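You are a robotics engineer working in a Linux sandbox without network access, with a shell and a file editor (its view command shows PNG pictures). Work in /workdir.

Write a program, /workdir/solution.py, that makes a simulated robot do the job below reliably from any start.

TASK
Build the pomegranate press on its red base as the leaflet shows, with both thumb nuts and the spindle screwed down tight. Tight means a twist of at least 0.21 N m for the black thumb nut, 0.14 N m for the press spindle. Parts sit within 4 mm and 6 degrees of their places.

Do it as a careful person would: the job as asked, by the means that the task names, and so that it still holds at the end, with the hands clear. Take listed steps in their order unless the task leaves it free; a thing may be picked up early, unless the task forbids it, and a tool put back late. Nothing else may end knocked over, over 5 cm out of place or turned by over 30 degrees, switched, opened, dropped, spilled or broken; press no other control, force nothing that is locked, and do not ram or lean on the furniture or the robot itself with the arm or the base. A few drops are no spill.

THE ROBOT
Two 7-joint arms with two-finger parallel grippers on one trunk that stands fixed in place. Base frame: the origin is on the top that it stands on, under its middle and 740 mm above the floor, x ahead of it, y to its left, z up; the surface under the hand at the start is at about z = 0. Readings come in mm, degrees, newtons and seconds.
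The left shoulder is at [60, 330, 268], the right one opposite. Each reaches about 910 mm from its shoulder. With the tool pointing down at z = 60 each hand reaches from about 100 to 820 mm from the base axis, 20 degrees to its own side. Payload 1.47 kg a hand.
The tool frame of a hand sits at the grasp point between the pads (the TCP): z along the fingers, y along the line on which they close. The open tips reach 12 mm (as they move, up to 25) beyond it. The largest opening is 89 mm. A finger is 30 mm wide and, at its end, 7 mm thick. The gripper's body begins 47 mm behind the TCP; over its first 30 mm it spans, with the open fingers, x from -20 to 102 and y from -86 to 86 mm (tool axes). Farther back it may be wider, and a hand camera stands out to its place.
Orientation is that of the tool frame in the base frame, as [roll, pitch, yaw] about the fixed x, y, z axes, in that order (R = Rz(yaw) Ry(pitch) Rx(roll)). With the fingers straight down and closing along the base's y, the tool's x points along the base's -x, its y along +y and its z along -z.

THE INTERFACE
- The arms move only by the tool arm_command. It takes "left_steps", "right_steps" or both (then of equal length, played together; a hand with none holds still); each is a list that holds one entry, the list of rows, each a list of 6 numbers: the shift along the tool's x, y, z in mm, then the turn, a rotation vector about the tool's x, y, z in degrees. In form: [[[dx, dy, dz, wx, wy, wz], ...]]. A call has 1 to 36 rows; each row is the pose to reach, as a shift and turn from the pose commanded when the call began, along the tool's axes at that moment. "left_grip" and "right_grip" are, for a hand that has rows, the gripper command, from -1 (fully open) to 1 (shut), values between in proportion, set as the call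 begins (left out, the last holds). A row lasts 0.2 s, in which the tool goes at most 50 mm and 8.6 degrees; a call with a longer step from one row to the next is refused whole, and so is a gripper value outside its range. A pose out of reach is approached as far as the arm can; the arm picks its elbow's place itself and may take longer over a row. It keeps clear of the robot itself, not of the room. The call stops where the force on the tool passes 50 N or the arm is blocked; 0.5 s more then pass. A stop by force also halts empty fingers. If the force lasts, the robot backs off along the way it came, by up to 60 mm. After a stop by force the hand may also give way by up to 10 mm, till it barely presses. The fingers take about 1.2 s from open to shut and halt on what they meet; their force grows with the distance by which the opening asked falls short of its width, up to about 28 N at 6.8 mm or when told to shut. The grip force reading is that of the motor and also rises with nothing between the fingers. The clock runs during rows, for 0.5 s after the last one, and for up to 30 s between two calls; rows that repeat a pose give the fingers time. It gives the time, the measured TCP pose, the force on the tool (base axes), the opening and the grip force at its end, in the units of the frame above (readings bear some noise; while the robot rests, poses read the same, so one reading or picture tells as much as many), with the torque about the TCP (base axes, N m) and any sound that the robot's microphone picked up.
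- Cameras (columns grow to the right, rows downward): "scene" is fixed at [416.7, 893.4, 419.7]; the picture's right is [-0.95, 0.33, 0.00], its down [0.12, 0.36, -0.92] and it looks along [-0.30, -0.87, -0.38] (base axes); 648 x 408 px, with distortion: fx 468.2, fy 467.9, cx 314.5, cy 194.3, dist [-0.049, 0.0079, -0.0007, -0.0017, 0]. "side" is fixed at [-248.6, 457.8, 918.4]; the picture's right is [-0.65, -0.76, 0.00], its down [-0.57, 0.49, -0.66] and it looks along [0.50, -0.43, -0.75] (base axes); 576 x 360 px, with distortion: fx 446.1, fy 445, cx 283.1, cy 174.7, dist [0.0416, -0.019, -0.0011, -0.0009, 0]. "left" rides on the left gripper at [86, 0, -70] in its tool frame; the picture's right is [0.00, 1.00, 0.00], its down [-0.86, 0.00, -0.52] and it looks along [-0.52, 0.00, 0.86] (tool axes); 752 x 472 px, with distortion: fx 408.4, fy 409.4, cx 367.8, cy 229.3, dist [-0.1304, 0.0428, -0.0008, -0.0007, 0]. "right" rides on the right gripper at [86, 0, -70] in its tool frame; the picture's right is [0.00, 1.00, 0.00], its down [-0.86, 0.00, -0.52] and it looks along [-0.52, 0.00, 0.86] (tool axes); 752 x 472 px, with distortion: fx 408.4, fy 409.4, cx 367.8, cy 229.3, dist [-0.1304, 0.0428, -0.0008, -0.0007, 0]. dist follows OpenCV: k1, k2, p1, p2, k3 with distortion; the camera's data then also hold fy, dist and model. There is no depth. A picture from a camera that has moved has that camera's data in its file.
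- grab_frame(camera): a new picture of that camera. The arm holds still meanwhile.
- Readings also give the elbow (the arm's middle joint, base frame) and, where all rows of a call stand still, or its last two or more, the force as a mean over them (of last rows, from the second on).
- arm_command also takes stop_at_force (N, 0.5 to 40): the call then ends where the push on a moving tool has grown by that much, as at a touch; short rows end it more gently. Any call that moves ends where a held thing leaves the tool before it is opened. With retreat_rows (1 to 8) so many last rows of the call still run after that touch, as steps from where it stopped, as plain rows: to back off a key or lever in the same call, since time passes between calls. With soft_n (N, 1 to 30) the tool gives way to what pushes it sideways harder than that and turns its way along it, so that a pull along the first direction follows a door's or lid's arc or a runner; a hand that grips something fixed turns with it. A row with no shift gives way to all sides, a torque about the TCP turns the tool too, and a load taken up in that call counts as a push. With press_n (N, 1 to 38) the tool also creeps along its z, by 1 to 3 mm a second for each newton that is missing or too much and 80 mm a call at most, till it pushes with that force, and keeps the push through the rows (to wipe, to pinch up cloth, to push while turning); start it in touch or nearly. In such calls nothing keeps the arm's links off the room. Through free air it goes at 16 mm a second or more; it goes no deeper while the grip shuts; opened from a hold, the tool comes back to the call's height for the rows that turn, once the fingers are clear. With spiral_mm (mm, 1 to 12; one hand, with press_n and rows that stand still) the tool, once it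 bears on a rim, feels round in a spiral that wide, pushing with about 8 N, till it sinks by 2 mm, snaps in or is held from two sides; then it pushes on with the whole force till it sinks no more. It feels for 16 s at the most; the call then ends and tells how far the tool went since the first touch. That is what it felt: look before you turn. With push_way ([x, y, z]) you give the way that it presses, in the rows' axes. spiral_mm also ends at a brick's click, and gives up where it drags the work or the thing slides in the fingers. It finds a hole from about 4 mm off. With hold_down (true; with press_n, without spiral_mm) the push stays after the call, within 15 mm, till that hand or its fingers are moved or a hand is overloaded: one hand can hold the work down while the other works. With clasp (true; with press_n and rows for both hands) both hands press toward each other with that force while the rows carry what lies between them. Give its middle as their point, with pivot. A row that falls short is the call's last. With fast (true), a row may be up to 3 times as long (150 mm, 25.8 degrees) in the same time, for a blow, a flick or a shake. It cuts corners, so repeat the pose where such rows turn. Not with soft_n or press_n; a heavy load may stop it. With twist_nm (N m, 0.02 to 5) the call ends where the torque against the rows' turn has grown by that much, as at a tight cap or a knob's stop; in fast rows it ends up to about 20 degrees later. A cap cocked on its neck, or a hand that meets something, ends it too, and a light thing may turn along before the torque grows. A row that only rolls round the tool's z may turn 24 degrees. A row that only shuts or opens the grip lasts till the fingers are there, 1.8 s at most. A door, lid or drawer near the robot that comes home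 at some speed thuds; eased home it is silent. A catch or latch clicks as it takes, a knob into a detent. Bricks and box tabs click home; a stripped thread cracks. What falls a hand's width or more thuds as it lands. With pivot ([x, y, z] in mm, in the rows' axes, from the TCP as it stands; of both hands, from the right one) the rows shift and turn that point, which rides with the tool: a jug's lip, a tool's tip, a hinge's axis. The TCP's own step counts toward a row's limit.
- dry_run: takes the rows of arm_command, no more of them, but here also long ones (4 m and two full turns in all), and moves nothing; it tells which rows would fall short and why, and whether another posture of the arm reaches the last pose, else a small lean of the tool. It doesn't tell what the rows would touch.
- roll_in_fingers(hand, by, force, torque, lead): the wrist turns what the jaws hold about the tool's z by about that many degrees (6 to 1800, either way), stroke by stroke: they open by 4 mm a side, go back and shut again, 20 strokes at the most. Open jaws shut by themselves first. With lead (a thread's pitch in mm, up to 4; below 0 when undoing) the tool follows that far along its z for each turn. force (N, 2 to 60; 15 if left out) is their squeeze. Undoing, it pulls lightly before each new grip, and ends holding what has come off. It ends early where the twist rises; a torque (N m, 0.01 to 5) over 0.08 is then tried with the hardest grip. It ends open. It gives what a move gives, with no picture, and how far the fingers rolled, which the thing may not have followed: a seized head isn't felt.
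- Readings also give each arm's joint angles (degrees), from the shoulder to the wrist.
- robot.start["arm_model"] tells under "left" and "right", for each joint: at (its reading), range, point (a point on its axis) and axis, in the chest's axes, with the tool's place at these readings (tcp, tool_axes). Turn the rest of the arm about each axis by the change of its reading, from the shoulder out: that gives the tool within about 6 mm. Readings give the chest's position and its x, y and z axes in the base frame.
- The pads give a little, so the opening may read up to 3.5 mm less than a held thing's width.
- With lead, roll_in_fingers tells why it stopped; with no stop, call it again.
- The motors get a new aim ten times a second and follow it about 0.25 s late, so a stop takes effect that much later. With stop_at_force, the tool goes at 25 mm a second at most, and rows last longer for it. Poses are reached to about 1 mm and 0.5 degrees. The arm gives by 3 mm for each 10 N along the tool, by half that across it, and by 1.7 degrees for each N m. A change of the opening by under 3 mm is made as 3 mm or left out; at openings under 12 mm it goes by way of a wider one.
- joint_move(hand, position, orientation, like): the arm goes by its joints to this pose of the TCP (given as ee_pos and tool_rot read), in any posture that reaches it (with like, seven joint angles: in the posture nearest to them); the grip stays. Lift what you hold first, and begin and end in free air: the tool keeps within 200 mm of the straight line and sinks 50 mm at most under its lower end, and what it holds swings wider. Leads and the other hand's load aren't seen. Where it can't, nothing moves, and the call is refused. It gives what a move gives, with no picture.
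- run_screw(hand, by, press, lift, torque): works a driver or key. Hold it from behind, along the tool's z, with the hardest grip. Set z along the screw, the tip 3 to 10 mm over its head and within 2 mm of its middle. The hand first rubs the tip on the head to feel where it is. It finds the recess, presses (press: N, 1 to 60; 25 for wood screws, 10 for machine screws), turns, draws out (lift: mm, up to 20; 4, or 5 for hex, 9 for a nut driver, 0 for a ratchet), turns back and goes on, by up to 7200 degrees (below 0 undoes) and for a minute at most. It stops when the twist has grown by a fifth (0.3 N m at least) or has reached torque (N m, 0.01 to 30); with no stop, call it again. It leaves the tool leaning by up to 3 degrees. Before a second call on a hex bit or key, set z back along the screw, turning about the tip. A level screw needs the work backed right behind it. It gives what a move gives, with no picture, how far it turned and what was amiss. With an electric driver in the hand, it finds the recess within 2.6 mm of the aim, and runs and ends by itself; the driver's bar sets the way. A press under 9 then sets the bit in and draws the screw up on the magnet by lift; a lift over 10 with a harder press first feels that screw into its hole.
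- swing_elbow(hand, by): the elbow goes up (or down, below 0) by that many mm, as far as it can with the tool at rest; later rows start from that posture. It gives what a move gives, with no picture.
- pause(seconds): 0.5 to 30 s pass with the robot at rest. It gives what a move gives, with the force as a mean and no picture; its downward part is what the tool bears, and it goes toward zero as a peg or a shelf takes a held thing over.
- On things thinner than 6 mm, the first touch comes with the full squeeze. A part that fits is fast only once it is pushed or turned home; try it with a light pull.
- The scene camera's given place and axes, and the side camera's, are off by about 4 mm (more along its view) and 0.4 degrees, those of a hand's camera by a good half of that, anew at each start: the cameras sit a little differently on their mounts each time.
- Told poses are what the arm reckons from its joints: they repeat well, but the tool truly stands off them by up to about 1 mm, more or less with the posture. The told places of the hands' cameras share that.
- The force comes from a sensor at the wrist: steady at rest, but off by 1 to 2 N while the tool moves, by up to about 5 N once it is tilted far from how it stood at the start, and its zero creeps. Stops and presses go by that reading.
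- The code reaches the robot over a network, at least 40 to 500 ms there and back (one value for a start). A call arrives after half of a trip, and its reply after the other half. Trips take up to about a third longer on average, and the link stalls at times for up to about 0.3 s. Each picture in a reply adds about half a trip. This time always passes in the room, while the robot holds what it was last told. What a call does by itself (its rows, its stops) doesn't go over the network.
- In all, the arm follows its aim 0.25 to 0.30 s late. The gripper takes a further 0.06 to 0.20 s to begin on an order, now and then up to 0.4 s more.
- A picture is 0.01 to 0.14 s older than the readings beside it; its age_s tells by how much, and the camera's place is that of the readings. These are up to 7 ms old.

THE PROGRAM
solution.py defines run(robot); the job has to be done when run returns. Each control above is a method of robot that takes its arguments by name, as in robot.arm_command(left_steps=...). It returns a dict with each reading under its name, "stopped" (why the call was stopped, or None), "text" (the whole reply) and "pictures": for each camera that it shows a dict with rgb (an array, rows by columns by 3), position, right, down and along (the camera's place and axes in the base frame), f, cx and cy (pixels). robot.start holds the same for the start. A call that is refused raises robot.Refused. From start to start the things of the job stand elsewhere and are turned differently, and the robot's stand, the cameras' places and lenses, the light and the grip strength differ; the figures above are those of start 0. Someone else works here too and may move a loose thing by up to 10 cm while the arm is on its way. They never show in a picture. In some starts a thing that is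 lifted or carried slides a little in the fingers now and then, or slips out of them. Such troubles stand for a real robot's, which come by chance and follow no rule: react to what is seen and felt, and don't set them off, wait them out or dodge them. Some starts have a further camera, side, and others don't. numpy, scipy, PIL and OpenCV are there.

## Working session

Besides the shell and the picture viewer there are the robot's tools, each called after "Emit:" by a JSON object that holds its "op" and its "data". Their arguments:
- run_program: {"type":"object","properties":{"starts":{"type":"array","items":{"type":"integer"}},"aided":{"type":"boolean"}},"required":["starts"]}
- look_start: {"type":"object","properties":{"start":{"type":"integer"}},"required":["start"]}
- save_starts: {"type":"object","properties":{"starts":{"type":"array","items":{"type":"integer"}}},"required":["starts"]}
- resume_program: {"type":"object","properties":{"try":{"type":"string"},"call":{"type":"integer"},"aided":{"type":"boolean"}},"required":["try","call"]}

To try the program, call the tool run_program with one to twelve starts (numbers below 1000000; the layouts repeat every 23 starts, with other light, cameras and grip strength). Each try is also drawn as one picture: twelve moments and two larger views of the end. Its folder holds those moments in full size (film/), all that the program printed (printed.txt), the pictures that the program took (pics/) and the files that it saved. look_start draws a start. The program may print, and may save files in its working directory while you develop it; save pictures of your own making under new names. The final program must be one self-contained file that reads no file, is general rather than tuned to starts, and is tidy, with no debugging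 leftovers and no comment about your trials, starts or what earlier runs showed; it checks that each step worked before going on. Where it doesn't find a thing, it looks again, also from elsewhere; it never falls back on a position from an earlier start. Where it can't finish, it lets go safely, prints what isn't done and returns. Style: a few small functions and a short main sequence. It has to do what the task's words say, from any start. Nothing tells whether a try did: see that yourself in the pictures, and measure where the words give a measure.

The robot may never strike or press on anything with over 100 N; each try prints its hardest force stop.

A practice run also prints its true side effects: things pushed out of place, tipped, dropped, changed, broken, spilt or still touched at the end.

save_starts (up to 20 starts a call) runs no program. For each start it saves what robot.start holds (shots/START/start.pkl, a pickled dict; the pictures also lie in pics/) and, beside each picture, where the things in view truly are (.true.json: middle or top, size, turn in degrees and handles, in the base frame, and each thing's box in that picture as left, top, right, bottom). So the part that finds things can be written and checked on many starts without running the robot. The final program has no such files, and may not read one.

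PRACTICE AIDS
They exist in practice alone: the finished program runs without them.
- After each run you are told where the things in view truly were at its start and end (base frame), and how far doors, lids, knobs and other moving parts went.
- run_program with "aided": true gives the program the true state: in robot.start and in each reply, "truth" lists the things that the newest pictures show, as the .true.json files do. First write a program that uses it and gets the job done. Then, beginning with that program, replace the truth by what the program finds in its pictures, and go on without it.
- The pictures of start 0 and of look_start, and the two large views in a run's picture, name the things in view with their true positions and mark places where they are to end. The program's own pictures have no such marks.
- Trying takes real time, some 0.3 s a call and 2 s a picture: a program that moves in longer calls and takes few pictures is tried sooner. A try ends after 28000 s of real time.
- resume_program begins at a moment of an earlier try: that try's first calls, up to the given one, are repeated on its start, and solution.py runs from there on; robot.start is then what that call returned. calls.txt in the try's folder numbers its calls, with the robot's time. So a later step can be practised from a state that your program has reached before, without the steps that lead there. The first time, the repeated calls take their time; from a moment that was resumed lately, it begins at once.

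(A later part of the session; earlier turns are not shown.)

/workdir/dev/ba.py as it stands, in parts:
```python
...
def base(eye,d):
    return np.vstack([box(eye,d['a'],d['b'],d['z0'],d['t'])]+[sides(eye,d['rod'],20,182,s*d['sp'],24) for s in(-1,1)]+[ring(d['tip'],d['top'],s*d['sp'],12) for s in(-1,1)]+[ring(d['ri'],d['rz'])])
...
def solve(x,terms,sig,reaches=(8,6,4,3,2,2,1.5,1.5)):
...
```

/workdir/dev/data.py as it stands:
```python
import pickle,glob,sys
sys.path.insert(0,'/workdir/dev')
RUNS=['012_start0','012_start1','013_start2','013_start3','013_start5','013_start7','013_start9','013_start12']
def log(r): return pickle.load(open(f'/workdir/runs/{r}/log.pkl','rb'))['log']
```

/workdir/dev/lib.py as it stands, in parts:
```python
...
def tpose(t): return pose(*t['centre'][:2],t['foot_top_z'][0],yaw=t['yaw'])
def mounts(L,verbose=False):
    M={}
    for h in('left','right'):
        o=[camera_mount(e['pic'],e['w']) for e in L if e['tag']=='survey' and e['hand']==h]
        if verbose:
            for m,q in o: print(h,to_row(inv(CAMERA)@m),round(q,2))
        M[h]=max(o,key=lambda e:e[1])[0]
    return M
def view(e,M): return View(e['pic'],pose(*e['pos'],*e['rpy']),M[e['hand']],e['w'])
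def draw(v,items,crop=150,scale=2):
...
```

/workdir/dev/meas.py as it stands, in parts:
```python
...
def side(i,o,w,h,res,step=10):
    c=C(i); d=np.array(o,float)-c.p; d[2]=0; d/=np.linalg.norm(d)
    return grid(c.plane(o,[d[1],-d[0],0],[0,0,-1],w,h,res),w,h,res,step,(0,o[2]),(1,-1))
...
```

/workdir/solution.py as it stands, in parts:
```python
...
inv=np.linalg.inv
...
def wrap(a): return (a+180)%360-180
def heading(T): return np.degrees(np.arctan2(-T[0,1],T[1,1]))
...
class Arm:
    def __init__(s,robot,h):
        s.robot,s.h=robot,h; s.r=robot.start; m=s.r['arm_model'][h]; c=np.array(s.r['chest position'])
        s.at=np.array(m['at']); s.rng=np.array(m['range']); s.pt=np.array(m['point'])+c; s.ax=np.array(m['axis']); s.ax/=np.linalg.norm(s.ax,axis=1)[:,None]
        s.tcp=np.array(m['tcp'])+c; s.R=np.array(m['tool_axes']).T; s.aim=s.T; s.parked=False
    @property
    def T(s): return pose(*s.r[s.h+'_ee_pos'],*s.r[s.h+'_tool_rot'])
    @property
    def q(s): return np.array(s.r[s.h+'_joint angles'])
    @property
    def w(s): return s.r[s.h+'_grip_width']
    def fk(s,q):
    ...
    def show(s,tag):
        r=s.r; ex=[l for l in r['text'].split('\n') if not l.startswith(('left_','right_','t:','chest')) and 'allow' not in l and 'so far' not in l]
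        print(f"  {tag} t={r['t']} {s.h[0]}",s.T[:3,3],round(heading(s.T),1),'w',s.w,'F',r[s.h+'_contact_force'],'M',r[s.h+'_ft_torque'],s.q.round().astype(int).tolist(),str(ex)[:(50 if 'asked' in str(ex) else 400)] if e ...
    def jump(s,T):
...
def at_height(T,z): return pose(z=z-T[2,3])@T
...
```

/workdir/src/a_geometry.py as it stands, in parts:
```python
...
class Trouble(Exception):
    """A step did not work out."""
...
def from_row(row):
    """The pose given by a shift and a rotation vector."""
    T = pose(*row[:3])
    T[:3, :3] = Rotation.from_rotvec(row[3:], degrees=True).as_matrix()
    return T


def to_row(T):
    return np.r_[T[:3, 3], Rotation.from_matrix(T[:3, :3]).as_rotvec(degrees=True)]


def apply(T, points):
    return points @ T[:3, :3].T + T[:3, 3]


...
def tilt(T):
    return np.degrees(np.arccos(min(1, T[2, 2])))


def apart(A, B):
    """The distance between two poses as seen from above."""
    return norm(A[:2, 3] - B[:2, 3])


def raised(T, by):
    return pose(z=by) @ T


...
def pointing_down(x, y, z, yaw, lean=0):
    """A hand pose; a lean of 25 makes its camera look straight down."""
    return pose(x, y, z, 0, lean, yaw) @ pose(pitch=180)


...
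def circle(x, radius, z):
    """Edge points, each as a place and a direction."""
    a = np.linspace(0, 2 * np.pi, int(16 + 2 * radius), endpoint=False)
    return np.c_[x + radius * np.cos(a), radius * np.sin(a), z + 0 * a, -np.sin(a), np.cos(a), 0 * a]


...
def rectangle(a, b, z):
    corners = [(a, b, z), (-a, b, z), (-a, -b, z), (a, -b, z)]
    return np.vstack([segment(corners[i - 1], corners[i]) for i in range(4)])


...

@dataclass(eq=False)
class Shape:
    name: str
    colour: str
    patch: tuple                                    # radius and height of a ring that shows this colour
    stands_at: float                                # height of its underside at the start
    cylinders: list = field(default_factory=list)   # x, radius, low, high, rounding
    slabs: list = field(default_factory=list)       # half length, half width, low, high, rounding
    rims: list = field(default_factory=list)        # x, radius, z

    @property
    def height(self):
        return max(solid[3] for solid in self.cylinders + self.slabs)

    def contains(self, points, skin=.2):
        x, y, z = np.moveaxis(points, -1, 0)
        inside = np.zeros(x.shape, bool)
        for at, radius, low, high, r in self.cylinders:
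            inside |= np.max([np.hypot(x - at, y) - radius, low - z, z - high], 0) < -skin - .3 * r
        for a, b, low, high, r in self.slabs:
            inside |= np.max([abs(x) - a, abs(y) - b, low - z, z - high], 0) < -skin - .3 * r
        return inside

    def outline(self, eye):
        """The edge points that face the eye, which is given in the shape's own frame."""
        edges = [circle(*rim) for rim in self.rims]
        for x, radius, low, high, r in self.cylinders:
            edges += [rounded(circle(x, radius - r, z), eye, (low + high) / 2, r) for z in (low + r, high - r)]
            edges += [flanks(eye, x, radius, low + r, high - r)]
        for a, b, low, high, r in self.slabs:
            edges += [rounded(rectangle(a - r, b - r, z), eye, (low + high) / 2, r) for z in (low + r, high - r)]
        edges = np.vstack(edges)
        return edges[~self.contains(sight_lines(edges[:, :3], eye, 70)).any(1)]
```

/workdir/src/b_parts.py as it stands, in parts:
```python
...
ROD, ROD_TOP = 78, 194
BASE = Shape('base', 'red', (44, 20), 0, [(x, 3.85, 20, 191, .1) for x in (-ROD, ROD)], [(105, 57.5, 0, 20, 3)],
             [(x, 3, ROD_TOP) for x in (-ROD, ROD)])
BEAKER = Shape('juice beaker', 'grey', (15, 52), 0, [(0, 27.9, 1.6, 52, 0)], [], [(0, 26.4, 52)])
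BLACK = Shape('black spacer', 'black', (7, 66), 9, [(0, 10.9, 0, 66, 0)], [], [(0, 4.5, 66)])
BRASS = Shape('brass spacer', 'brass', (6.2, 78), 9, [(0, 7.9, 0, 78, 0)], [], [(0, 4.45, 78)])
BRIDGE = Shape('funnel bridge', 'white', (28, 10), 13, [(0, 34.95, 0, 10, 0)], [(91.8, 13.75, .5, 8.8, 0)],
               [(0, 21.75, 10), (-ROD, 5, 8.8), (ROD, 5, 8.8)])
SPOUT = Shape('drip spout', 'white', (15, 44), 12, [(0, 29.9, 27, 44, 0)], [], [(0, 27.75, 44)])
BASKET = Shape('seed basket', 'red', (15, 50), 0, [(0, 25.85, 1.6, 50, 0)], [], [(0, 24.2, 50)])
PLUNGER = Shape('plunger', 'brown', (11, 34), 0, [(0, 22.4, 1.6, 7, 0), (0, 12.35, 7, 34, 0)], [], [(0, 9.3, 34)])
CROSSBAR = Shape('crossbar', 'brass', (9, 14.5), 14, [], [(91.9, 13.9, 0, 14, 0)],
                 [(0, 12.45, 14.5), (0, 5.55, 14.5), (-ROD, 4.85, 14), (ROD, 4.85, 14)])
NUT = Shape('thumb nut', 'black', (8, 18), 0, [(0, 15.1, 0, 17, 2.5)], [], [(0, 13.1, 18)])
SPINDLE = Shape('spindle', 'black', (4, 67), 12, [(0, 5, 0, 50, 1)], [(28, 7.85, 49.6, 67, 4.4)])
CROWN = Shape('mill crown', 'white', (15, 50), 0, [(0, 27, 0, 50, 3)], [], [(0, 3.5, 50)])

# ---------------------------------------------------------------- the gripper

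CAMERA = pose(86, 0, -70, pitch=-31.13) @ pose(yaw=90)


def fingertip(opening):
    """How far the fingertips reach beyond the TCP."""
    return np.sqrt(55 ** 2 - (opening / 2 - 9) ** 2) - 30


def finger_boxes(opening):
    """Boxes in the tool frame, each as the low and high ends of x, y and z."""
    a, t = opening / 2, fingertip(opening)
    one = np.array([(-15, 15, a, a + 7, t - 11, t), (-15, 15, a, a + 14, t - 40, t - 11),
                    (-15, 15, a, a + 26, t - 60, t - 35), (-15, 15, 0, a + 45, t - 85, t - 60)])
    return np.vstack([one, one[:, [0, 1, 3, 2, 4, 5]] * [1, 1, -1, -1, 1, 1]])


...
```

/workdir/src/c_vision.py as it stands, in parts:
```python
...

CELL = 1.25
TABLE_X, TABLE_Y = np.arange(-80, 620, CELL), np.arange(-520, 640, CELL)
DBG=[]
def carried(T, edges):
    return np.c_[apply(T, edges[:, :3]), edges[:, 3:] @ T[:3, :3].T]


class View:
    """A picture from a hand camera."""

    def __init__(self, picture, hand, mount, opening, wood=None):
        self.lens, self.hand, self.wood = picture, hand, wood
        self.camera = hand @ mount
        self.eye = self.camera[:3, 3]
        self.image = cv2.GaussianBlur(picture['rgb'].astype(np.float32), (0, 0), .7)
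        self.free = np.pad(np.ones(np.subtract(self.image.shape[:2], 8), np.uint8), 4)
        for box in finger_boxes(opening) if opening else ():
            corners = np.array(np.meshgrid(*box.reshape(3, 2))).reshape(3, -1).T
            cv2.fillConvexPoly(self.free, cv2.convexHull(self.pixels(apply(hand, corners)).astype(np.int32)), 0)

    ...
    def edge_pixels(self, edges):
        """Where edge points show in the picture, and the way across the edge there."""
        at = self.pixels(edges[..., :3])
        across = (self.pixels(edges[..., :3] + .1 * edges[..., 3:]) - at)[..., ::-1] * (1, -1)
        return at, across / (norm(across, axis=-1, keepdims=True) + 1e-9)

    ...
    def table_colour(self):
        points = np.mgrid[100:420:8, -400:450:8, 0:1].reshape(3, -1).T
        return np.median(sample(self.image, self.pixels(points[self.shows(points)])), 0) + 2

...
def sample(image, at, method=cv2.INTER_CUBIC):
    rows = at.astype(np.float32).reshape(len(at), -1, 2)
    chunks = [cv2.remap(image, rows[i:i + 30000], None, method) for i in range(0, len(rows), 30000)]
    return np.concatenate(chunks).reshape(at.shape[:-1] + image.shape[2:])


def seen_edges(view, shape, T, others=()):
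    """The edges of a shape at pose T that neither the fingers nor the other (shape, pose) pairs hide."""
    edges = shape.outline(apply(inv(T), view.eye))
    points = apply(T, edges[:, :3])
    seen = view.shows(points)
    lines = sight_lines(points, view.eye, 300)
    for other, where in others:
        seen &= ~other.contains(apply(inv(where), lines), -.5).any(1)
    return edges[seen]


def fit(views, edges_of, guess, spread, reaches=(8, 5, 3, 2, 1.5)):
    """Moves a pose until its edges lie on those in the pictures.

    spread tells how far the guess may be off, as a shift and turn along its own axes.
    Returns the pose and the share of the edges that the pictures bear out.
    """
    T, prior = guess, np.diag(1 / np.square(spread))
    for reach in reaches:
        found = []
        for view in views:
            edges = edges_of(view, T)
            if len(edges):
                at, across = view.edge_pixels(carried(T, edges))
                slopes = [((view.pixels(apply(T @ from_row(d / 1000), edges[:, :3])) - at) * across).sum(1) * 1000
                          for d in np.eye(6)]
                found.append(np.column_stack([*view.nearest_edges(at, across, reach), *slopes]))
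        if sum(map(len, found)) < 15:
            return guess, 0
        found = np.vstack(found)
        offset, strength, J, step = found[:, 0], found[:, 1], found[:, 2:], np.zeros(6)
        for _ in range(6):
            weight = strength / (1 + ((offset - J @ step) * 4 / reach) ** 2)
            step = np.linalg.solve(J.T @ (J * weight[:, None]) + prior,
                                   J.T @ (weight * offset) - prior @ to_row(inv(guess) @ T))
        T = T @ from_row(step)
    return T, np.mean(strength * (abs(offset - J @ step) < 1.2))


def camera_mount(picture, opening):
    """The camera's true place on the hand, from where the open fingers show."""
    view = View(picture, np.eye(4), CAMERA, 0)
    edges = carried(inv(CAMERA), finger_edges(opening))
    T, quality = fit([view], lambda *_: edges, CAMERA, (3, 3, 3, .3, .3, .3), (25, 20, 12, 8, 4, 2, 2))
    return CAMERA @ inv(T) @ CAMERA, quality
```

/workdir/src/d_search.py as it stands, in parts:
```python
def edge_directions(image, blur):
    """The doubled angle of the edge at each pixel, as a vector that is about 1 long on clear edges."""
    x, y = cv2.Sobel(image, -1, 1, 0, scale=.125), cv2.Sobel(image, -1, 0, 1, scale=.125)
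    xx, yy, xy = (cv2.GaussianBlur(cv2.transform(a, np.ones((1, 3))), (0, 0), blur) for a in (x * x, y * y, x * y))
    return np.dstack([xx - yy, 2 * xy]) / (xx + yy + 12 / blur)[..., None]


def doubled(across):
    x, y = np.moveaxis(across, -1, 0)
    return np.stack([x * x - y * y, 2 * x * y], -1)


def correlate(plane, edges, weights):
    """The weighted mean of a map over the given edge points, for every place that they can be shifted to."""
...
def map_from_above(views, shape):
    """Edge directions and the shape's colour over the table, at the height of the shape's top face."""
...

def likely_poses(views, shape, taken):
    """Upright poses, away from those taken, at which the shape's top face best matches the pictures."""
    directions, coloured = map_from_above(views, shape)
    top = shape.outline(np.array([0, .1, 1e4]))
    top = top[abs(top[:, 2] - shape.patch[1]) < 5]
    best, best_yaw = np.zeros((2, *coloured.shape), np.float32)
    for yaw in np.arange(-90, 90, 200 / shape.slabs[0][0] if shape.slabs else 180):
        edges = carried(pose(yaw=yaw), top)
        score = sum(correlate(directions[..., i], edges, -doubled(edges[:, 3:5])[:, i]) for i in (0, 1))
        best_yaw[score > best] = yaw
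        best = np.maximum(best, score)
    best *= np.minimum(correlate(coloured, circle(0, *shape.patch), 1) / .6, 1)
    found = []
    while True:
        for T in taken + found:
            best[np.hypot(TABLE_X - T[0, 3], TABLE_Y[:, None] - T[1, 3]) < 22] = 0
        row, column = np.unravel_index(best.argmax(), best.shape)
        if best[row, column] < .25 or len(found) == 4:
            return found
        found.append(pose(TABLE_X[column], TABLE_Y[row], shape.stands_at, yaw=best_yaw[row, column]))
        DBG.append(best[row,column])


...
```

```bash
cd /workdir; python3 - <<'E'
s=open('src/b_parts.py').read()
s=s.replace("[(0, 15.1, 0, 17, 2.5)]","[(0, 15.1, -1, 17.3, 3.2)]")
s=s.replace("12, [(0, 5, 0, 50, 1)], [(28, 7.85, 49.6, 67, 4.4)])","12, [(0, 5, 0, 29, 1), (0, 10.5, 27.5, 32, 1), (0, 6.5, 31, 52, .1)],\n                [(28, 7.85, 49.6, 67, 4.4)])")
s=s.replace('''

# ---------------------------------------------------------------- the gripper
''','''

@dataclass(eq=False)
class Thing:
    shape: Shape
    pose: np.ndarray


@dataclass(eq=False)
class Step:
    shape: Shape
    along: float                    # its place along the base
    entry: float                    # height of its underside as it meets what it goes onto or into
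    seat: float                     # height of its underside in the end
    grip_height: float
    width: float
    leans: tuple = (0, -15, -30)    # leans of the hand to choose from
    yaws: tuple = ()                # turns of the hand on the part to choose from; any if empty
    onto: Shape = None              # the part that it must be centred on, if not the base
    pitch: float = 0
    torque: float = 0               # N m


RING_YAWS = tuple(end + side * off for end in (0, 180) for side in (-1, 1) for off in (20, 25, 30, 35))
STEPS = [
    Step(BEAKER, 0, 30, 20, 36, 56),
    *(Step(BLACK, x, ROD_TOP, 20, 54, 22, leans=(-38,)) for x in (-ROD, ROD)),
    Step(BRIDGE, 0, ROD_TOP, 85, 8.6, 70, leans=(0, -6, -12, -18), yaws=RING_YAWS),
    Step(SPOUT, 0, 95, 69, 41, 60, onto=BRIDGE),
    Step(BASKET, 0, 113, 99, 36, 52, onto=SPOUT),
    Step(PLUNGER, 0, 149, 131, 33, 25, onto=BASKET),
    *(Step(BRASS, x, ROD_TOP, 94, 66, 16) for x in (-ROD, ROD)),
    Step(CROSSBAR, 0, ROD_TOP, 172, 10, 28, leans=(0, -6, -12, -18), yaws=(0, 180)),
    *(Step(NUT, x, ROD_TOP, 186, 15, 30, leans=(0,), pitch=1.25, torque=.38) for x in (-ROD, ROD)),
    Step(SPINDLE, 0, 186.5, 159, 62, 56, leans=(0,), yaws=(90, 270), onto=CROSSBAR, pitch=1.5, torque=.32),
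]
THREAD_TURN = 2100                  # about how far the nuts and the spindle turn from first touch to tight


# ---------------------------------------------------------------- the gripper
''')
s+='''

def pads(opening):
    """The middle of the gripping faces, in the tool frame."""
    return pose(z=fingertip(opening) - 10)


def hand_boxes(opening):
    body = [(-21, 30, -50, 50, -82, -47), (-37, 37, -50, 50, -150, -82), (-56, -33, -16, 16, -118, -82),
            (74, 110, -16, 16, -101, -65), (30, 92, -10, 10, -117, -101), (-45, 45, -45, 45, -310, -150)]
    return np.vstack([finger_boxes(opening), body])


def post(x, y, radius, low, high):
    """Points on an upright cylinder."""
    rings = [circle(x, radius, z)[::3, :3] + (0, y, 0) for z in np.arange(high, low, -max(8, radius / 3))]
    return np.vstack(rings + [(x, y, high)])


def surface(thing):
    posts = [post(x, 0, radius, low, high) for x, radius, low, high, _ in thing.shape.cylinders]
    slabs = [rectangle(a, b, high)[::3, :3] for a, b, _, high, _ in thing.shape.slabs]
    return apply(thing.pose, np.vstack(posts + slabs))


def clearance(T, boxes, obstacles):
    """The distance from boxes at pose T to the nearest obstacle point, up to 20 mm; below 0 if they overlap."""
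    points = apply(inv(T), obstacles)
    points = points[((points > boxes[:, ::2].min(0) - 20) & (points < boxes[:, 1::2].max(0) + 20)).all(1), None]
    outside = np.maximum(boxes[:, ::2] - points, points - boxes[:, 1::2])
    return (norm(outside.clip(0), axis=2) + outside.max(2).clip(None, 0)).min(initial=20)
'''
open('src/b_parts.py','w').write(s)

s=open('src/c_vision.py').read()
s=s.replace("\nDBG=[]","").replace('''nor the other (shape, pose) pairs hide''','''nor the other things hide''').replace('''    for other, where in others:
        seen &= ~other.contains(apply(inv(where), lines), -.5).any(1)''','''    for other in others:
        seen &= ~other.shape.contains(apply(inv(other.pose), lines), -.5).any(1)''')
open('src/c_vision.py','w').write(s)

s=open('src/d_search.py').read()
s=s.replace("        DBG.append(best[row,column])\n","")
i=s.index("def likely_poses")
s=s[:i]+'''def match_from_above(views, shape):
    """For each place on the table, how well the shape's top face matches the pictures there, and at which yaw."""
    directions, coloured = map_from_above(views, shape)
    top = shape.outline(np.array([0, .1, 1e4]))
    top = top[abs(top[:, 2] - shape.patch[1]) < 5]
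    best, best_yaw = np.zeros((2, *coloured.shape), np.float32)
    for yaw in np.arange(-180, 0, 200 / shape.slabs[0][0] if shape.slabs else 180):
        edges = carried(pose(yaw=yaw), top)
        score = sum(correlate(directions[..., i], edges, -doubled(edges[:, 3:5])[:, i]) for i in (0, 1))
        best_yaw[score > best] = yaw
        best = np.maximum(best, score)
    within = correlate(coloured, circle(0, *shape.patch), 1)
    around = correlate(coloured, circle(0, norm(top[:, :2], axis=1).max() + 8, 0), 1)
    return best * np.minimum(within / .6, 1) * (1 - around / 2), best_yaw


def find(views, shape, how_many, known):
    """Up to so many things of this shape that stand upright somewhere clear of the known ones."""
    score, yaw = match_from_above(views, shape)
    found, tried = [], [thing.pose for thing in known]
    while len(found) < how_many:
        for T in tried:
            score[np.hypot(TABLE_X - T[0, 3], TABLE_Y[:, None] - T[1, 3]) < 24] = 0
        row, column = np.unravel_index(score.argmax(), score.shape)
        if score[row, column] < .45:
            break
        tried.append(pose(TABLE_X[column], TABLE_Y[row], shape.stands_at, yaw=yaw[row, column]))
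        T, quality = fit_upright(views, shape, tried[-1], known)
        if quality > SEEN:
            found.append(Thing(shape, T))
    return found


def fit_shape(views, shape, guess, spread, others):
    return fit(views, lambda view, T: seen_edges(view, shape, T, others), guess, spread)


def fit_upright(views, shape, guess, others):
    return fit_shape(views, shape, guess, (3, 3, .7, .01, .01, 3 if shape.slabs else .01), others)


def fit_held(view, shape, guess, grip):
    """The pose of a held part, which may have slid between the pads or swivelled about the line joining them."""
    local = inv(grip) @ guess
    spread = (2, .5, 2, .5, 3, 3 if shape in (BRIDGE, SPINDLE) else .5)

    def refine(start):
        return fit([view], lambda _, T: carried(local, seen_edges(view, shape, T @ local)), start, spread,
                   (10, 6, 4, 3, 2, 2))

    edges = carried(local, seen_edges(view, shape, guess))[::2]
    slips = [grip @ pose(x, 0, z, pitch=pitch, yaw=yaw) for yaw in ((-6, -3, 0, 3, 6) if shape is BRIDGE else (0,))
             for x in range(-6, 7, 3) for z in range(-6, 10, 3) for pitch in range(-36, 37, 3)]
    at, across = view.edge_pixels(np.array([carried(T, edges) for T in slips]))
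    scores = (sample(edge_directions(view.image, 3), at) * doubled(across)).sum(2).mean(1)
    T, quality = refine(grip)
    for k in np.argsort(-scores)[:5]:
        other, its_quality = refine(slips[k])
        if its_quality > quality + .1:
            T, quality = other, its_quality
    return T @ local, quality
'''
open('src/d_search.py','w').write(s)
s=open('src/c_vision.py').read()
s=s.replace("CELL = 1.25\n","SEEN = .38      # the share of a thing's edges that must show for it to count as there\nCELL = 1.25\n")
open('src/c_vision.py','w').write(s)
E
cat > src/e_arm.py <<'E'


# ---------------------------------------------------------------- the arms

PARKED = {'left': pointing_down(165, 715, 330, 165), 'right': pointing_down(400, -520, 330, 60)}
CLEAR_HEIGHT = 290


class Arm:
    def __init__(self, robot, side):
        self.robot, self.side, self.reading = robot, side, robot.start
        model, chest = robot.start['arm_model'][side], np.array(robot.start['chest position'])
        self.model_angles, self.model_tool = np.array(model['at']), np.array(model['tool_axes']).T
        self.model_points, self.model_tcp = model['point'] + chest, model['tcp'] + chest
        self.model_axes = model['axis'] / norm(model['axis'], axis=1)[:, None]
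        self.shoulder, self.sense = self.model_points[0, :2], np.sign(self.model_axes[0, 2])
        self.aim, self.mount, self.wood = self.pose, None, None

    def read(self, name):
        return self.reading[f'{self.side}_{name}']

    @property
    def pose(self):
        return pose(*self.read('ee_pos'), *self.read('tool_rot'))

    @property
    def wrist(self):
        """The last joint's angle; it grows as the hand screws something in."""
        return self.sense * self.read('joint angles')[6]

    def polar(self, T):
        x, y = T[:2, 3] - self.shoulder
        return np.hypot(x, y), np.degrees(np.arctan2(y, x))

    def forward(self, angles):
        """The tool's place and rotation, and a point on and the direction of each joint's axis."""
        R, shift, points, axes = np.eye(3), np.zeros(3), [], []
        turns = Rotation.from_rotvec(self.model_axes * (angles - self.model_angles)[:, None], degrees=True).as_matrix()
        for point, axis, turn in zip(self.model_points, self.model_axes, turns):
            points.append(R @ point + shift)
            axes.append(R @ axis)
            shift, R = R @ (point - turn @ point) + shift, R @ turn
        return R @ self.model_tcp + shift, R @ self.model_tool, np.array(points), np.array(axes)

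    def angles_for(self, T):
        """Joint angles for a hand pose with the elbow straight up, or None."""
        bearing = self.polar(T @ pose(z=-270))[1]
        angles = np.array([self.sense * bearing, -20, 0, 120, 0, 70, self.sense * wrap(bearing - heading(T) + 180)])
        for _ in range(25):
            tcp, R, points, axes = self.forward(angles)
            error = np.r_[(T[:3, 3] - tcp) / 300, Rotation.from_matrix(T[:3, :3] @ R.T).as_rotvec()]
            if norm(error) < 1e-3:
                return np.r_[angles[:6], wrap(angles[6])]
            J = np.vstack([np.cross(axes, tcp - points).T / 300, axes.T]) * (1, 1, 0, 1, 1, 1, 1)
            step = np.degrees(J.T @ np.linalg.solve(J @ J.T + 1e-4 * np.eye(6), error))
            angles += step * min(1, 25 / abs(step).max())
        return None

    def slack(self, T):
        """How many degrees the joints have to spare at a hand pose; below 0 if it is out of reach."""
        q = self.angles_for(T)
        if q is None:
            return -99
        return min(4 * (181 - q[3]), q[3] - 25, 100 - abs(q[4]), q[5] - 12, 160 - q[5], 165 - abs(q[6]))

    def follow(self, path, **options):
        """Goes through the poses and tells whether it got to the last one."""
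        for i in range(0, len(path), 36):
            rows = [to_row(inv(self.aim) @ T).tolist() for T in path[i:i + 36]]
            self.reading = self.robot.arm_command(**{f'{self.side}_steps': [rows]}, **options)
            short = self.reading['stopped'] or 'out of reach' in self.reading['text']
            self.aim = self.pose if short or 'press_n' in options else path[i:i + 36][-1]
            if short:
                return False
        return True

    def move(self, T, step=35, **options):
        row = to_row(inv(self.aim) @ T)
        n = int(max(norm(row[:3]) / step, norm(row[3:]) / 8)) + 1
        return self.follow([self.aim @ from_row(row * (k + 1) / n) for k in range(n)], **options)

    def roll(self, angle, step, **options):
        n = int(np.ceil(abs(angle) / step))
        return self.follow([self.aim @ pose(yaw=angle * (k + 1) / n) for k in range(n)], **options)

    def arcs(self, T):
        """Some ways round the shoulder to a hand pose that leans as the hand does now."""
        start, end = np.array([*self.polar(self.aim), self.aim[2, 3], 0]), np.array([*self.polar(T), T[2, 3], 0])
        twist = wrap(heading(T) - heading(self.aim)) - (end[1] - start[1])
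        angles = self.angles_for(T)
        end[3] = twist + 360 * round((self.wrist - (0 if angles is None else self.sense * angles[6]) - twist) / 360)
        middle = (start + end)[:3] / 2
        for stops in ([], [(*middle, 0)], [(*middle, end[3])], [(380, *start[1:]), (380, *end[1:])]):
            path = []
            for a, b in zip([start, *stops], [*stops, end]):
                radial, bearing, up, turn = np.subtract(b, a)
                n = int(max(abs(bearing + turn) / 8, norm([radial, np.radians(bearing) * max(a[0], b[0]), up]) / 35)) + 1
                for r, bearing, z, turn in np.linspace(a, b, n + 1)[1:]:
                    path.append(pose(yaw=bearing - start[1] + turn) @ self.aim)
                    path[-1][:3, 3] = *(self.shoulder + pose(yaw=bearing)[:2, 0] * r), z
            yield path

    def swing(self, T, obstacles):
        """Goes round the shoulder to a hand pose, by the way that leaves most room."""
        boxes = hand_boxes(self.read('grip_width'))
        path = max(self.arcs(T), key=lambda way: min(min(self.slack(P), clearance(P, boxes, obstacles), 12) for P in way))
        return self.follow(path) and self.move(T)

    def jump(self, T):
        """Takes the empty hand up, and then to a pose high above the table."""
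        if self.aim[2, 3] < CLEAR_HEIGHT - 20:
            self.move(at_height(self.aim, CLEAR_HEIGHT))
        if norm(to_row(inv(self.aim) @ T)) < 3:
            return
        angles = self.angles_for(T)
        like = {} if angles is None else {'like': np.r_[angles[:6], angles[6].clip(-170, 170)].tolist()}
        turn = Rotation.from_matrix(T[:3, :3]).as_euler('xyz', degrees=True)
        try:
            self.reading = self.robot.joint_move(hand=self.side, position=T[:3, 3].tolist(), orientation=turn.tolist(), **like)
            self.aim = self.pose if self.reading['stopped'] else T
        except self.robot.Refused:
            self.swing(T, np.zeros((0, 3)))
        if norm(self.pose[:3, 3] - T[:3, 3]) > 10:
            raise Trouble(f'the {self.side} arm did not get where it was sent')

    def grip(self, opening):
        self.follow([self.aim], **{f'{self.side}_grip': float(np.clip(1 - 2 * opening / 89, -1, 1))})

    def look(self):
        """Lets the arm settle and takes a picture. The first must show the open fingers over the table."""
        self.robot.pause(seconds=.5)
        self.reading = self.robot.grab_frame(camera=self.side)
        self.aim, picture, opening = self.pose, self.reading['pictures'][self.side], self.read('grip_width')
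        if self.mount is None:
            self.mount = camera_mount(picture, opening)
        view = View(picture, self.pose, self.mount, opening)
        if self.wood is None:
            self.wood = view.table_colour()
        view.wood = self.wood
        return view
E
python3 - <<'E'
s=open('/workdir/src/c_vision.py').read()
s=s.replace("opening, wood=None):\n        self.lens, self.hand, self.wood = picture, hand, wood","opening):\n        self.lens, self.hand, self.wood = picture, hand, None")
s=s.replace("    T, quality = fit([view], lambda *_","    T, _ = fit([view], lambda *_").replace("return CAMERA @ inv(T) @ CAMERA, quality","return CAMERA @ inv(T) @ CAMERA")
open('/workdir/src/c_vision.py','w').write(s)
s=open('/workdir/dev/lib.py').read()
i=s.index("def mounts"); j=s.index("def view(")
s=s[:i]+'''def mounts(L):
    return {h:[camera_mount(e['pic'],e['w']) for e in L if e['hand']==h and e['w']>85][0] if 0 else camera_mount(*[(e['pic'],e['w']) for e in L if e['hand']==h][0]) for h in('left','right')}
'''+s[j:]
open('/workdir/dev/lib.py','w').write(s)
E
cat > src/f_bench.py <<'E'


# ---------------------------------------------------------------- the bench

SURVEY = {'right': [(220, 0, 150), (420, 0, 130), (230, -200, 150), (380, -300, 90)],
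          'left': [(220, 130, 180), (420, 150, 180), (350, 370, 180)]}
SURVEY_SHIFTS = [(0, 0), (45, 40), (-30, -45)]
SEARCH_ORDER = [BRIDGE, CROSSBAR, SPOUT, BASKET, BLACK, BRASS, PLUNGER, NUT, SPINDLE, BEAKER]
TRUNK = np.vstack([post(0, 0, 58, 0, 80), post(35, 0, 42, 0, 115), post(0, 0, 30, 0, 500)])


class Bench:
    """The two arms and what is known to stand on the table."""

    def __init__(self, robot):
        self.arms = [Arm(robot, 'right'), Arm(robot, 'left')]
        self.todo, self.base, self.built, self.loose = list(STEPS), None, [], []
        self.surveys, self.inspector = 0, None

    def other(self, arm):
        return self.arms[arm is self.arms[0]]

    def use(self, arm):
        """Sends the other arm out of the way."""
        self.other(arm).jump(PARKED[self.other(arm).side])

    def things(self, without=None):
        return [thing for thing in [self.base, *self.built, *self.loose] if thing is not without]

    def obstacles(self, arm, without=None):
        """Points to keep clear of. The leaflet leans back from behind the farthest thing in front of the base."""
        x, y = self.base.pose[:2, 3]
        foot = max([x + 100] + [thing.pose[0, 3] for thing in self.loose if abs(thing.pose[1, 3] - y) < 190]) + 35
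        leaflet = [(foot + .72 * z, y + aside, z + 5) for z in range(0, 270, 15) for aside in range(-260, 270, 20)]
        columns = [post(*arm.shoulder, 60, 0, 330), post(*self.other(arm).shoulder, 60, 0, 180),
                   post(*self.other(arm).shoulder, 150, 180, 700)]
        return np.vstack([TRUNK, leaflet, *columns, *map(surface, self.things(without))])

    def move_press(self, T):
        shift = T @ inv(self.base.pose)
        for thing in [self.base, *self.built]:
            thing.pose = shift @ thing.pose

    def check_press(self, views, held=()):
        """Refines where the base is, and tells whether it is still about there."""
        T, quality = fit_shape(views, BASE, self.base.pose, (2, 2, 1, .1, .1, .7), [*self.built, *held])
        if quality > SEEN:
            self.move_press(T)
        return quality > SEEN

    def survey(self):
        """Looks over the table with both hands, from other places each time, and finds the base and loose parts."""
        dx, dy = SURVEY_SHIFTS[self.surveys % len(SURVEY_SHIFTS)]
        self.surveys, self.inspector, views = self.surveys + 1, None, []
        for arm in self.arms[::-1]:
            self.use(arm)
            for x, y, yaw in SURVEY[arm.side]:
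                arm.jump(pointing_down(x + dx, y + dy, 300, yaw, 25))
                views.append(arm.look())
        if not (self.base and self.check_press(views)):
            self.find_press(views)
        self.loose = []
        for shape in SEARCH_ORDER:
            wanted = sum(step.shape is shape for step in self.todo)
            self.loose += find(views, shape, wanted, self.things()) if wanted else []
        self.loose += find(views, CROWN, 2, self.things())

    def find_press(self, views):
        found = find(views, BASE, 1, [])
        if not found:
            raise Trouble('the base is not in sight')
        self.base = self.base or found[0]
        self.move_press(min((found[0].pose @ pose(yaw=yaw) for yaw in (0, 180)),
                            key=lambda T: abs(wrap(heading(T) - heading(self.base.pose)))))

    def inspect(self, arm, held=()):
        """Looks at the press from above, across its length, with the hand that is to work on it."""
        self.use(arm)
        poses = [pointing_down(*self.base.pose[:2, 3], 300, heading(self.base.pose) + yaw, 8) for yaw in (90, -90, 60, -60)]
        arm.jump(max(poses, key=lambda T: min(arm.slack(T), 10)))
        view = arm.look()
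        if not self.check_press([view], held):
            raise Trouble('the base is not where it was')
        self.inspector = arm
        return view
E
cat > src/g_job.py <<'E'


# ---------------------------------------------------------------- planning a grasp

def roomiest(arm, poses, opening, obstacles, top, wrist=None):
    """The score and index of the hand pose with most room that the arm can reach, also from the height top."""
    boxes, best = hand_boxes(opening), (-99, 0)
    for room, k in sorted(((clearance(T, boxes, obstacles), k) for k, T in enumerate(poses)), reverse=True):
        if room < best[0]:
            break
        slack = min(arm.slack(poses[k]), arm.slack(at_height(poses[k], top)))
        if slack > 0:
            off = 0 if wrist is None else abs(arm.sense * arm.angles_for(poses[k])[6] - wrist)
            best = max(best, (room + .4 * min(0, slack - 15) - .2 * off, k))
    return best


def grasp_options(bench, step, part, arm):
    """Ways for this arm to take the part and to turn it on its seat, each as (score, grasp, yaw on the base)."""
    obstacles = bench.obstacles(arm, without=part)
    seat = bench.base.pose @ pose(step.along, 0, step.seat)
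    turns = (0, 180) if step.shape in (BRIDGE, CROSSBAR) else range(0, 360, 10)
    for lean in step.leans:
        grasps = [pointing_down(0, 0, step.grip_height, yaw, lean) @ inv(pads(step.width))
                  for yaw in step.yaws or range(0, 360, 10)]
        top = carry_height(grasps[0])
        for group in [[grasp] for grasp in grasps] if step.yaws else [grasps]:
            taking, k = roomiest(arm, [part.pose @ grasp for grasp in group], wide(step), obstacles, top)
            if taking > -50:
                poses = [seat @ pose(yaw=yaw) @ group[k] for yaw in turns]
                placing, i = roomiest(arm, poses, step.width + 10, obstacles, top, -130 if step.pitch else None)
                yield min(taking, placing + 8) - .1 * abs(lean) + (arm is bench.inspector), group[k], turns[i]


def carry_height(grasp):
    return max(230 + grasp[2, 3], 255)


def wide(step):
    return min(89, step.width + 24)


# ---------------------------------------------------------------- handling one part

class Job:
    """One go at fitting a part to the press."""

    def __init__(self, bench, step, part):
        self.bench, self.step, self.part = bench, step, part
        options = [(*option, arm) for arm in bench.arms if bench.other(arm).polar(part.pose)[0] > 270
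                   for option in grasp_options(bench, step, part, arm)]
        if max((option[0] for option in options), default=-99) < -8:
            raise Trouble('there is no room for the hand')
        _, self.grasp, self.yaw, self.arm = max(options, key=lambda option: option[0])
        self.held = None            # the part's pose in the tool frame while it is gripped

    @property
    def level(self):
        """The height of the held part's underside."""
        return (self.arm.pose @ self.held)[2, 3]

    def goal(self, z):
        """The part's pose over its seat, with its underside at height z."""
        T = self.bench.base.pose @ pose(self.step.along, 0, z, yaw=self.yaw)
        for thing in self.bench.built:
            if thing.shape is self.step.onto:
                T[:2, 3] = thing.pose[:2, 3]
        return T

    def gripping(self):
        return abs(self.arm.read('grip_width') - self.step.width) < 4.5

    def measure(self):
        """Looks how the part lies in the fingers now, and returns the view."""
        view = self.arm.look()
        if not self.gripping():
            raise Trouble('it is not in the fingers')
        T, quality = fit_held(view, self.step.shape, view.hand @ self.held, view.hand @ pads(self.step.width))
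        if quality > SEEN:
            self.held = inv(view.hand) @ T
        return view

    def take(self):
        """Comes down over the part, looking again at each stage, and grips it."""
        arm, part, step = self.arm, self.part, self.step
        arm.jump(at_height(part.pose @ self.grasp, carry_height(self.grasp) + 20))
        arm.grip(wide(step))
        for above in (step.shape.height - step.grip_height + 55, 25, 0):
            if not arm.move(raised(part.pose @ self.grasp, above), stop_at_force=7):
                raise Trouble('something is in the way of the hand')
            T, quality = fit_upright([arm.look()], step.shape, part.pose, self.bench.things(without=part))
            if quality < SEEN:
                raise Trouble('it is not where it was')
            part.pose = T
        arm.move(part.pose @ self.grasp)
        arm.grip(0)
        if not self.gripping():
            raise Trouble('the fingers missed it')
        self.held = inv(self.grasp)

    def lift(self):
        """Takes the part up to carrying height, stepping aside if it would brush the arm's own shoulder."""
        arm, obstacles = self.arm, self.bench.obstacles(self.arm, without=self.part)
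        if not arm.move(raised(arm.aim, 35), step=10):
            raise Trouble('it did not come up')
        corners = surface(Thing(self.step.shape, np.eye(4)))
        box = np.column_stack([corners.min(0).clip(None, 0), corners.max(0)]).reshape(1, 6)
        shoulder = np.vstack([obstacles, post(*arm.shoulder, 90, 130, 350)])

        def room(shift):
            way = [at_height(shift @ arm.aim, z) for z in np.linspace(arm.aim[2, 3] + 30, carry_height(self.grasp), 6)]
            return min(min(clearance(T @ self.held, box, shoulder), clearance(T, hand_boxes(self.step.width), obstacles),
                           arm.slack(T), 10) for T in way) - norm(shift[:3, 3]) / 20

        shift = max([pose()] + [pose(*pose(yaw=a)[:2, 0] * d) for a in range(0, 360, 45) for d in (25, 50)], key=room)
        if not (arm.move(raised(shift @ arm.aim, 30)) and arm.move(at_height(arm.aim, carry_height(self.grasp)))):
            raise Trouble('lifting it was stopped')
        self.measure()
        if tilt(arm.pose @ self.held) > 10:
            raise Trouble('it has tipped in the fingers')

    def carry(self):
        over = at_height(self.goal(0) @ self.grasp, carry_height(self.grasp))
        if not self.arm.swing(over, self.bench.obstacles(self.arm, without=self.part)):
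            raise Trouble('carrying it was stopped')

    def align(self):
        """Brings the part upright and centred just above its entry, going by what the camera shows of both."""
        arm, bench = self.arm, self.bench
        for _ in range(5):
            view = self.measure()
            held = [Thing(self.step.shape, view.hand @ self.held)]
            if not bench.check_press([view], held):
                raise Trouble('the base is not where it was')
            for thing in bench.built:
                if thing.shape is self.step.onto:
                    others = held + bench.things(without=thing)
                    thing.pose, _ = fit_shape([view], thing.shape, thing.pose, (.5, .5, .3, .01, .01, .01), others)
            goal = self.goal(self.step.entry + 10)
            off = to_row(inv(goal) @ held[0].pose)
            if norm(off[:2]) < .35 and abs(off[2]) < 2 and norm(off[3:]) < .4:
                return
            if not arm.move(goal @ inv(self.held), stop_at_force=7):
                raise Trouble('something is in the way over the press')

    def lower(self, z):
        """Lowers the part until its underside is at height z or it meets something."""
        return self.arm.move(raised(self.arm.aim, z - self.level), stop_at_force=5)

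    def downward(self):
        return (self.arm.pose[:3, :3].T @ (0, 0, -1)).tolist()

    def enter(self, feel):
        """Starts the part onto its rods or into its hole, and tells whether it went in."""
        step = self.step
        went = self.lower(step.entry - 7)
        if step.shape in (BRIDGE, CROSSBAR):
            self.measure()
            return went and tilt(self.arm.pose @ self.held) < 1.5
        if not went and feel and self.level > step.entry - 4:
            self.arm.follow([self.arm.aim] * 2, press_n=8, spiral_mm=4, push_way=self.downward())
        return self.level < step.entry - 4

    def seat(self, z):
        """Lowers the part the rest of the way, freeing it if it sticks, and tells whether it rests at height z."""
        for _ in range(3):
            self.lower(z - 4)
            if self.level < z + 2:
                return True
            self.arm.move(raised(self.arm.aim, 2))
            self.measure()
            self.arm.move(self.goal(self.level) @ inv(self.held), stop_at_force=8)
        return False

    def insert(self):
        step = self.step
        rest = step.seat + step.pitch * THREAD_TURN / 360
        for attempt in range(4):
            self.align()
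            if (rest > step.entry - 4 or self.enter(feel=attempt > 0)) and self.seat(rest):
                if not step.pitch or self.start_thread():
                    return
            if not self.arm.move(raised(self.arm.aim, step.entry + 10 - self.level), stop_at_force=20):
                raise Trouble('it is stuck part way')
        raise Trouble('it does not go into its place')

    def turn_about_part(self, angle, **options):
        centre = pose(*(self.arm.aim @ self.held)[:2, 3])
        turns = np.linspace(0, angle, int(abs(angle) / 8) + 2)[1:]
        return self.arm.follow([centre @ pose(yaw=-a) @ inv(centre) @ self.arm.aim for a in turns], **options)

    def start_thread(self):
        """Gives the first turn under a light push, and tells whether the thread then holds against a pull."""
        arm, angle = self.arm, 100 - self.arm.wrist
        self.turn_about_part(angle, press_n=4, push_way=self.downward(), twist_nm=.2)
        arm.move(raised(arm.aim, 1))
        before = arm.aim
        holds = not arm.move(raised(before, 4), step=1, stop_at_force=5)
        if holds:
            arm.move(raised(before, -.5))
        else:
            self.turn_about_part(arm.wrist * -1 + 100 - angle)
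        return holds

    def regrip(self, z):
        """Takes a new, upright grip half a turn back, and returns the torque sensor's zero."""
        arm, step = self.arm, self.step
        arm.grip(step.width + 14)
        arm.roll(-180, 22.5)
        self.held = inv(self.grasp)
        arm.move(pointing_down(*self.goal(z)[:2, 3], z + self.grasp[2, 3], heading(arm.aim)))
        zero = arm.read('ft_torque')[2]
        arm.grip(0)
        if not self.gripping():
            raise Trouble('the fingers lost it on its thread')
        return zero

    def wrench(self, zero):
        """Turns on in small steps while the twist lasts, and tells whether it has reached the step's torque."""
        arm, twists = self.arm, [0]
        while arm.wrist < 155 and (len(twists) < 5 or max(twists[-3:]) > .08):
            arm.roll(3 if twists[-1] < .17 else 1.5, 3)
            twists.append(arm.read('ft_torque')[2] - zero)
            if twists[-1] > self.step.torque:
                return True
        return False

    def screw_down(self):
        arm, step = self.arm, self.step
        turned, zero = 220, 0
        while turned < THREAD_TURN + 1000:
            if arm.wrist > 20:
                zero = self.regrip(step.seat + step.pitch * max(0, THREAD_TURN - turned) / 360)
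            start, far = arm.wrist, turned < THREAD_TURN - 500
            free = arm.roll(max(90 - start, 30), 22.5 if far else 5, twist_nm=.2 if far else .1)
            if not free and self.wrench(zero):
                return
            turned += max(arm.wrist - start, 10)
        raise Trouble('it does not come tight')

    def release(self):
        """Lets go and takes the hand straight up."""
        arm = self.arm
        if self.held is not None:
            self.part.pose, self.held = arm.pose @ self.held, None
            arm.grip(self.step.width + (6 if self.step.shape is PLUNGER else 10))
        if arm.aim[2, 3] < CLEAR_HEIGHT:
            arm.move(raised(arm.aim, 30), step=15)
            arm.move(at_height(arm.aim, max(arm.aim[2, 3], CLEAR_HEIGHT)))
        arm.grip(89)

    def check(self):
        """Looks whether the part sits in its place."""
        view = self.bench.inspect(self.arm, [self.part])
        spread = (2, 2, 2, 2, 2, 2 if self.step.shape.slabs else .01)
        T, quality = fit_shape([view], self.step.shape, self.part.pose, spread, self.bench.things(without=self.part))
        off = norm(T[:3, 3] - (self.bench.base.pose @ pose(self.step.along, 0, self.step.seat))[:3, 3])
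        if quality < SEEN or off > 3.5 or tilt(T) > 4:
            raise Trouble(f'it does not sit right ({off:.1f} mm and {tilt(T):.1f} degrees off)')
        self.part.pose = pose(*T[:2, 3], self.step.seat, yaw=heading(T))

    def put_back(self):
        """After trouble, returns the part, if it is still held, to where it was taken from."""
        arm, origin = self.arm, self.part.pose
        if self.held is not None and self.gripping():
            back = origin @ self.grasp
            if apart(arm.aim, back) > 3:
                if not arm.move(at_height(arm.aim, carry_height(self.grasp)), stop_at_force=20):
                    return self.release()
                arm.swing(at_height(back, carry_height(self.grasp)), self.bench.obstacles(arm, without=self.part))
            if tilt(back @ self.held) < 15:
                back = origin @ inv(self.held)
            arm.move(at_height(back, max(back[2, 3] + 30, min(arm.aim[2, 3], back[2, 3] + 60))), stop_at_force=8)
            arm.move(raised(back, -2), stop_at_force=6)
        self.release()

    def run(self):
        if self.bench.inspector is not self.arm:
            self.bench.inspect(self.arm)
        self.take()
        self.lift()
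        self.carry()
        self.insert()
        if self.step.pitch:
            self.screw_down()
        self.release()
        self.check()


# ---------------------------------------------------------------- the main sequence

def fit_part(bench, step):
    """Fits one part, looking over the whole table again whenever something goes wrong."""
    for attempt in range(5):
        job = None
        try:
            if attempt or not any(thing.shape is step.shape for thing in bench.loose):
                bench.survey()
            parts = [thing for thing in bench.loose if thing.shape is step.shape]
            if not parts:
                raise Trouble('it is not in sight')
            job = Job(bench, step, max(parts, key=lambda thing: thing.pose[1, 3] * (1 if step.shape is not NUT else -step.along)))
            job.run()
            bench.loose.remove(job.part)
            bench.built.append(job.part)
            return True
        except Trouble as trouble:
            print(f'{step.shape.name}: {trouble}')
            if job:
                job.put_back()
    return False


def run(robot):
    bench = Bench(robot)
    while bench.todo and fit_part(bench, bench.todo[0]):
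        print(f'{bench.todo.pop(0).shape.name}: in place')
    for arm in bench.arms:
        arm.jump(PARKED[arm.side])
    print('Not done: ' + ', '.join(step.shape.name for step in bench.todo) if bench.todo else 'The press is built.')
E
cat > dev/hooks.py <<'E'


# ======== dev hooks
import pickle, sys, time, traceback
np.set_printoptions(precision=1, suppress=True, linewidth=250)
LOG = []; _out = open('trace.txt', 'w'); _print = print
def tr(*a): _print(*a, file=_out, flush=True)
def print(*a): tr('#####', *a); _print(*a)
def _who(n=2):
    f = sys._getframe(n); o = []
    while f and len(o) < 2:
        if f.f_code.co_name not in ('move', 'follow', 'roll', 'g', 'look', '<lambda>', 'fit_upright', 'fit_shape'): o.append(f.f_code.co_name)
        f = f.f_back
    return '<'.join(o)
def _show(s, tag):
    r = s.reading; ex = r['stopped'] or ('OUT OF REACH' if 'out of reach' in r['text'] else '')
    snd = [l for l in r['text'].split('\n') if 'sound' in l.lower() or 'heard' in l.lower()]
    tr(f"  {tag} t={r['t']} {s.side[0]}", s.pose[:3, 3], round(heading(s.pose), 1), 'w', s.read('grip_width'), 'F', s.read('contact_force'), 'M', s.read('ft_torque'), np.round(s.read('joint angles')).astype(int).tolist(), str(ex)[:150], *snd)
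def _wrap(cls, name, after):
    f = getattr(cls, name) if cls else globals()[name]
    def g(*a, **k):
        w = _who(); r = f(*a, **k); after(w, r, *a, **k); return r
    setattr(cls, name, g) if cls else globals().__setitem__(name, g)
_wrap(Arm, 'follow', lambda w, r, s, *a, **k: _show(s, w))
_wrap(Arm, 'jump', lambda w, r, s, *a, **k: _show(s, 'jump ' + w))
def _look(w, v, s):
    LOG.append(dict(tag=w, hand=s.side, pic=v.lens, pos=s.read('ee_pos'), rpy=s.read('tool_rot'), w=s.read('grip_width'), truth=s.reading.get('truth'), fits=[]))
    tr(f'  look {len(LOG) - 1}', w, s.pose[:3, 3])
_wrap(Arm, 'look', _look)
def _truth(shape, T):
    key = {'base': 'press base', 'juice beaker': 'beaker'}.get(shape.name, shape.name)
    ts = [t for t in LOG[-1]['truth'] or [] if key in t['name']]
    if not ts: return ''
    c = apply(T, np.array([0, 0, shape.height / 2])); t = min(ts, key=lambda t: norm(c - t['centre']))
    return f"true-> {np.array(t['centre']) - c} tilt {t['tilt']} yaw {t['yaw']}"
def _fit(w, r, views, shape, guess, *a):
    T, q = r; LOG[-1]['fits'].append((shape.name, T, guess, q))
    tr(f'    fit {w} {shape.name} q={q:.2f}', T[:3, 3], f'yaw {heading(T):.1f} tilt {tilt(T):.1f} moved', T[:3, 3] - guess[:3, 3], to_row(inv(guess) @ T)[3:], _truth(shape, T))
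_wrap(None, 'fit_shape', _fit); _wrap(None, 'fit_held', _fit)
_wrap(Job, '__init__', lambda w, r, s, *a: tr('== ', s.step.shape.name, s.arm.side, 'grasp yaw', round(heading(s.grasp)), 'lean', round(tilt(s.grasp @ pose(pitch=180))), 'goal yaw', s.yaw))
_wrap(Job, 'lower', lambda w, r, s, z: tr('    lower', w, 'to', round(z, 1), 'level', round(s.level, 1), r))
_run = run
def run(robot):
    t0 = time.process_time()
    try: _run(robot)
    except Exception: tr(traceback.format_exc()); raise
    finally:
        pickle.dump(dict(log=LOG), open('log.pkl', 'wb')); tr('cpu', time.process_time() - t0)
E
cat > dev/build.sh <<'E'
#!/bin/bash
cd /workdir; cat src/*.py > solution.py; [ "$1" = final ] || cat dev/hooks.py >> solution.py; python3 -m py_compile solution.py; wc -l solution.py
E
chmod +x dev/build.sh; dev/build.sh
```

```text
1076 solution.py
```

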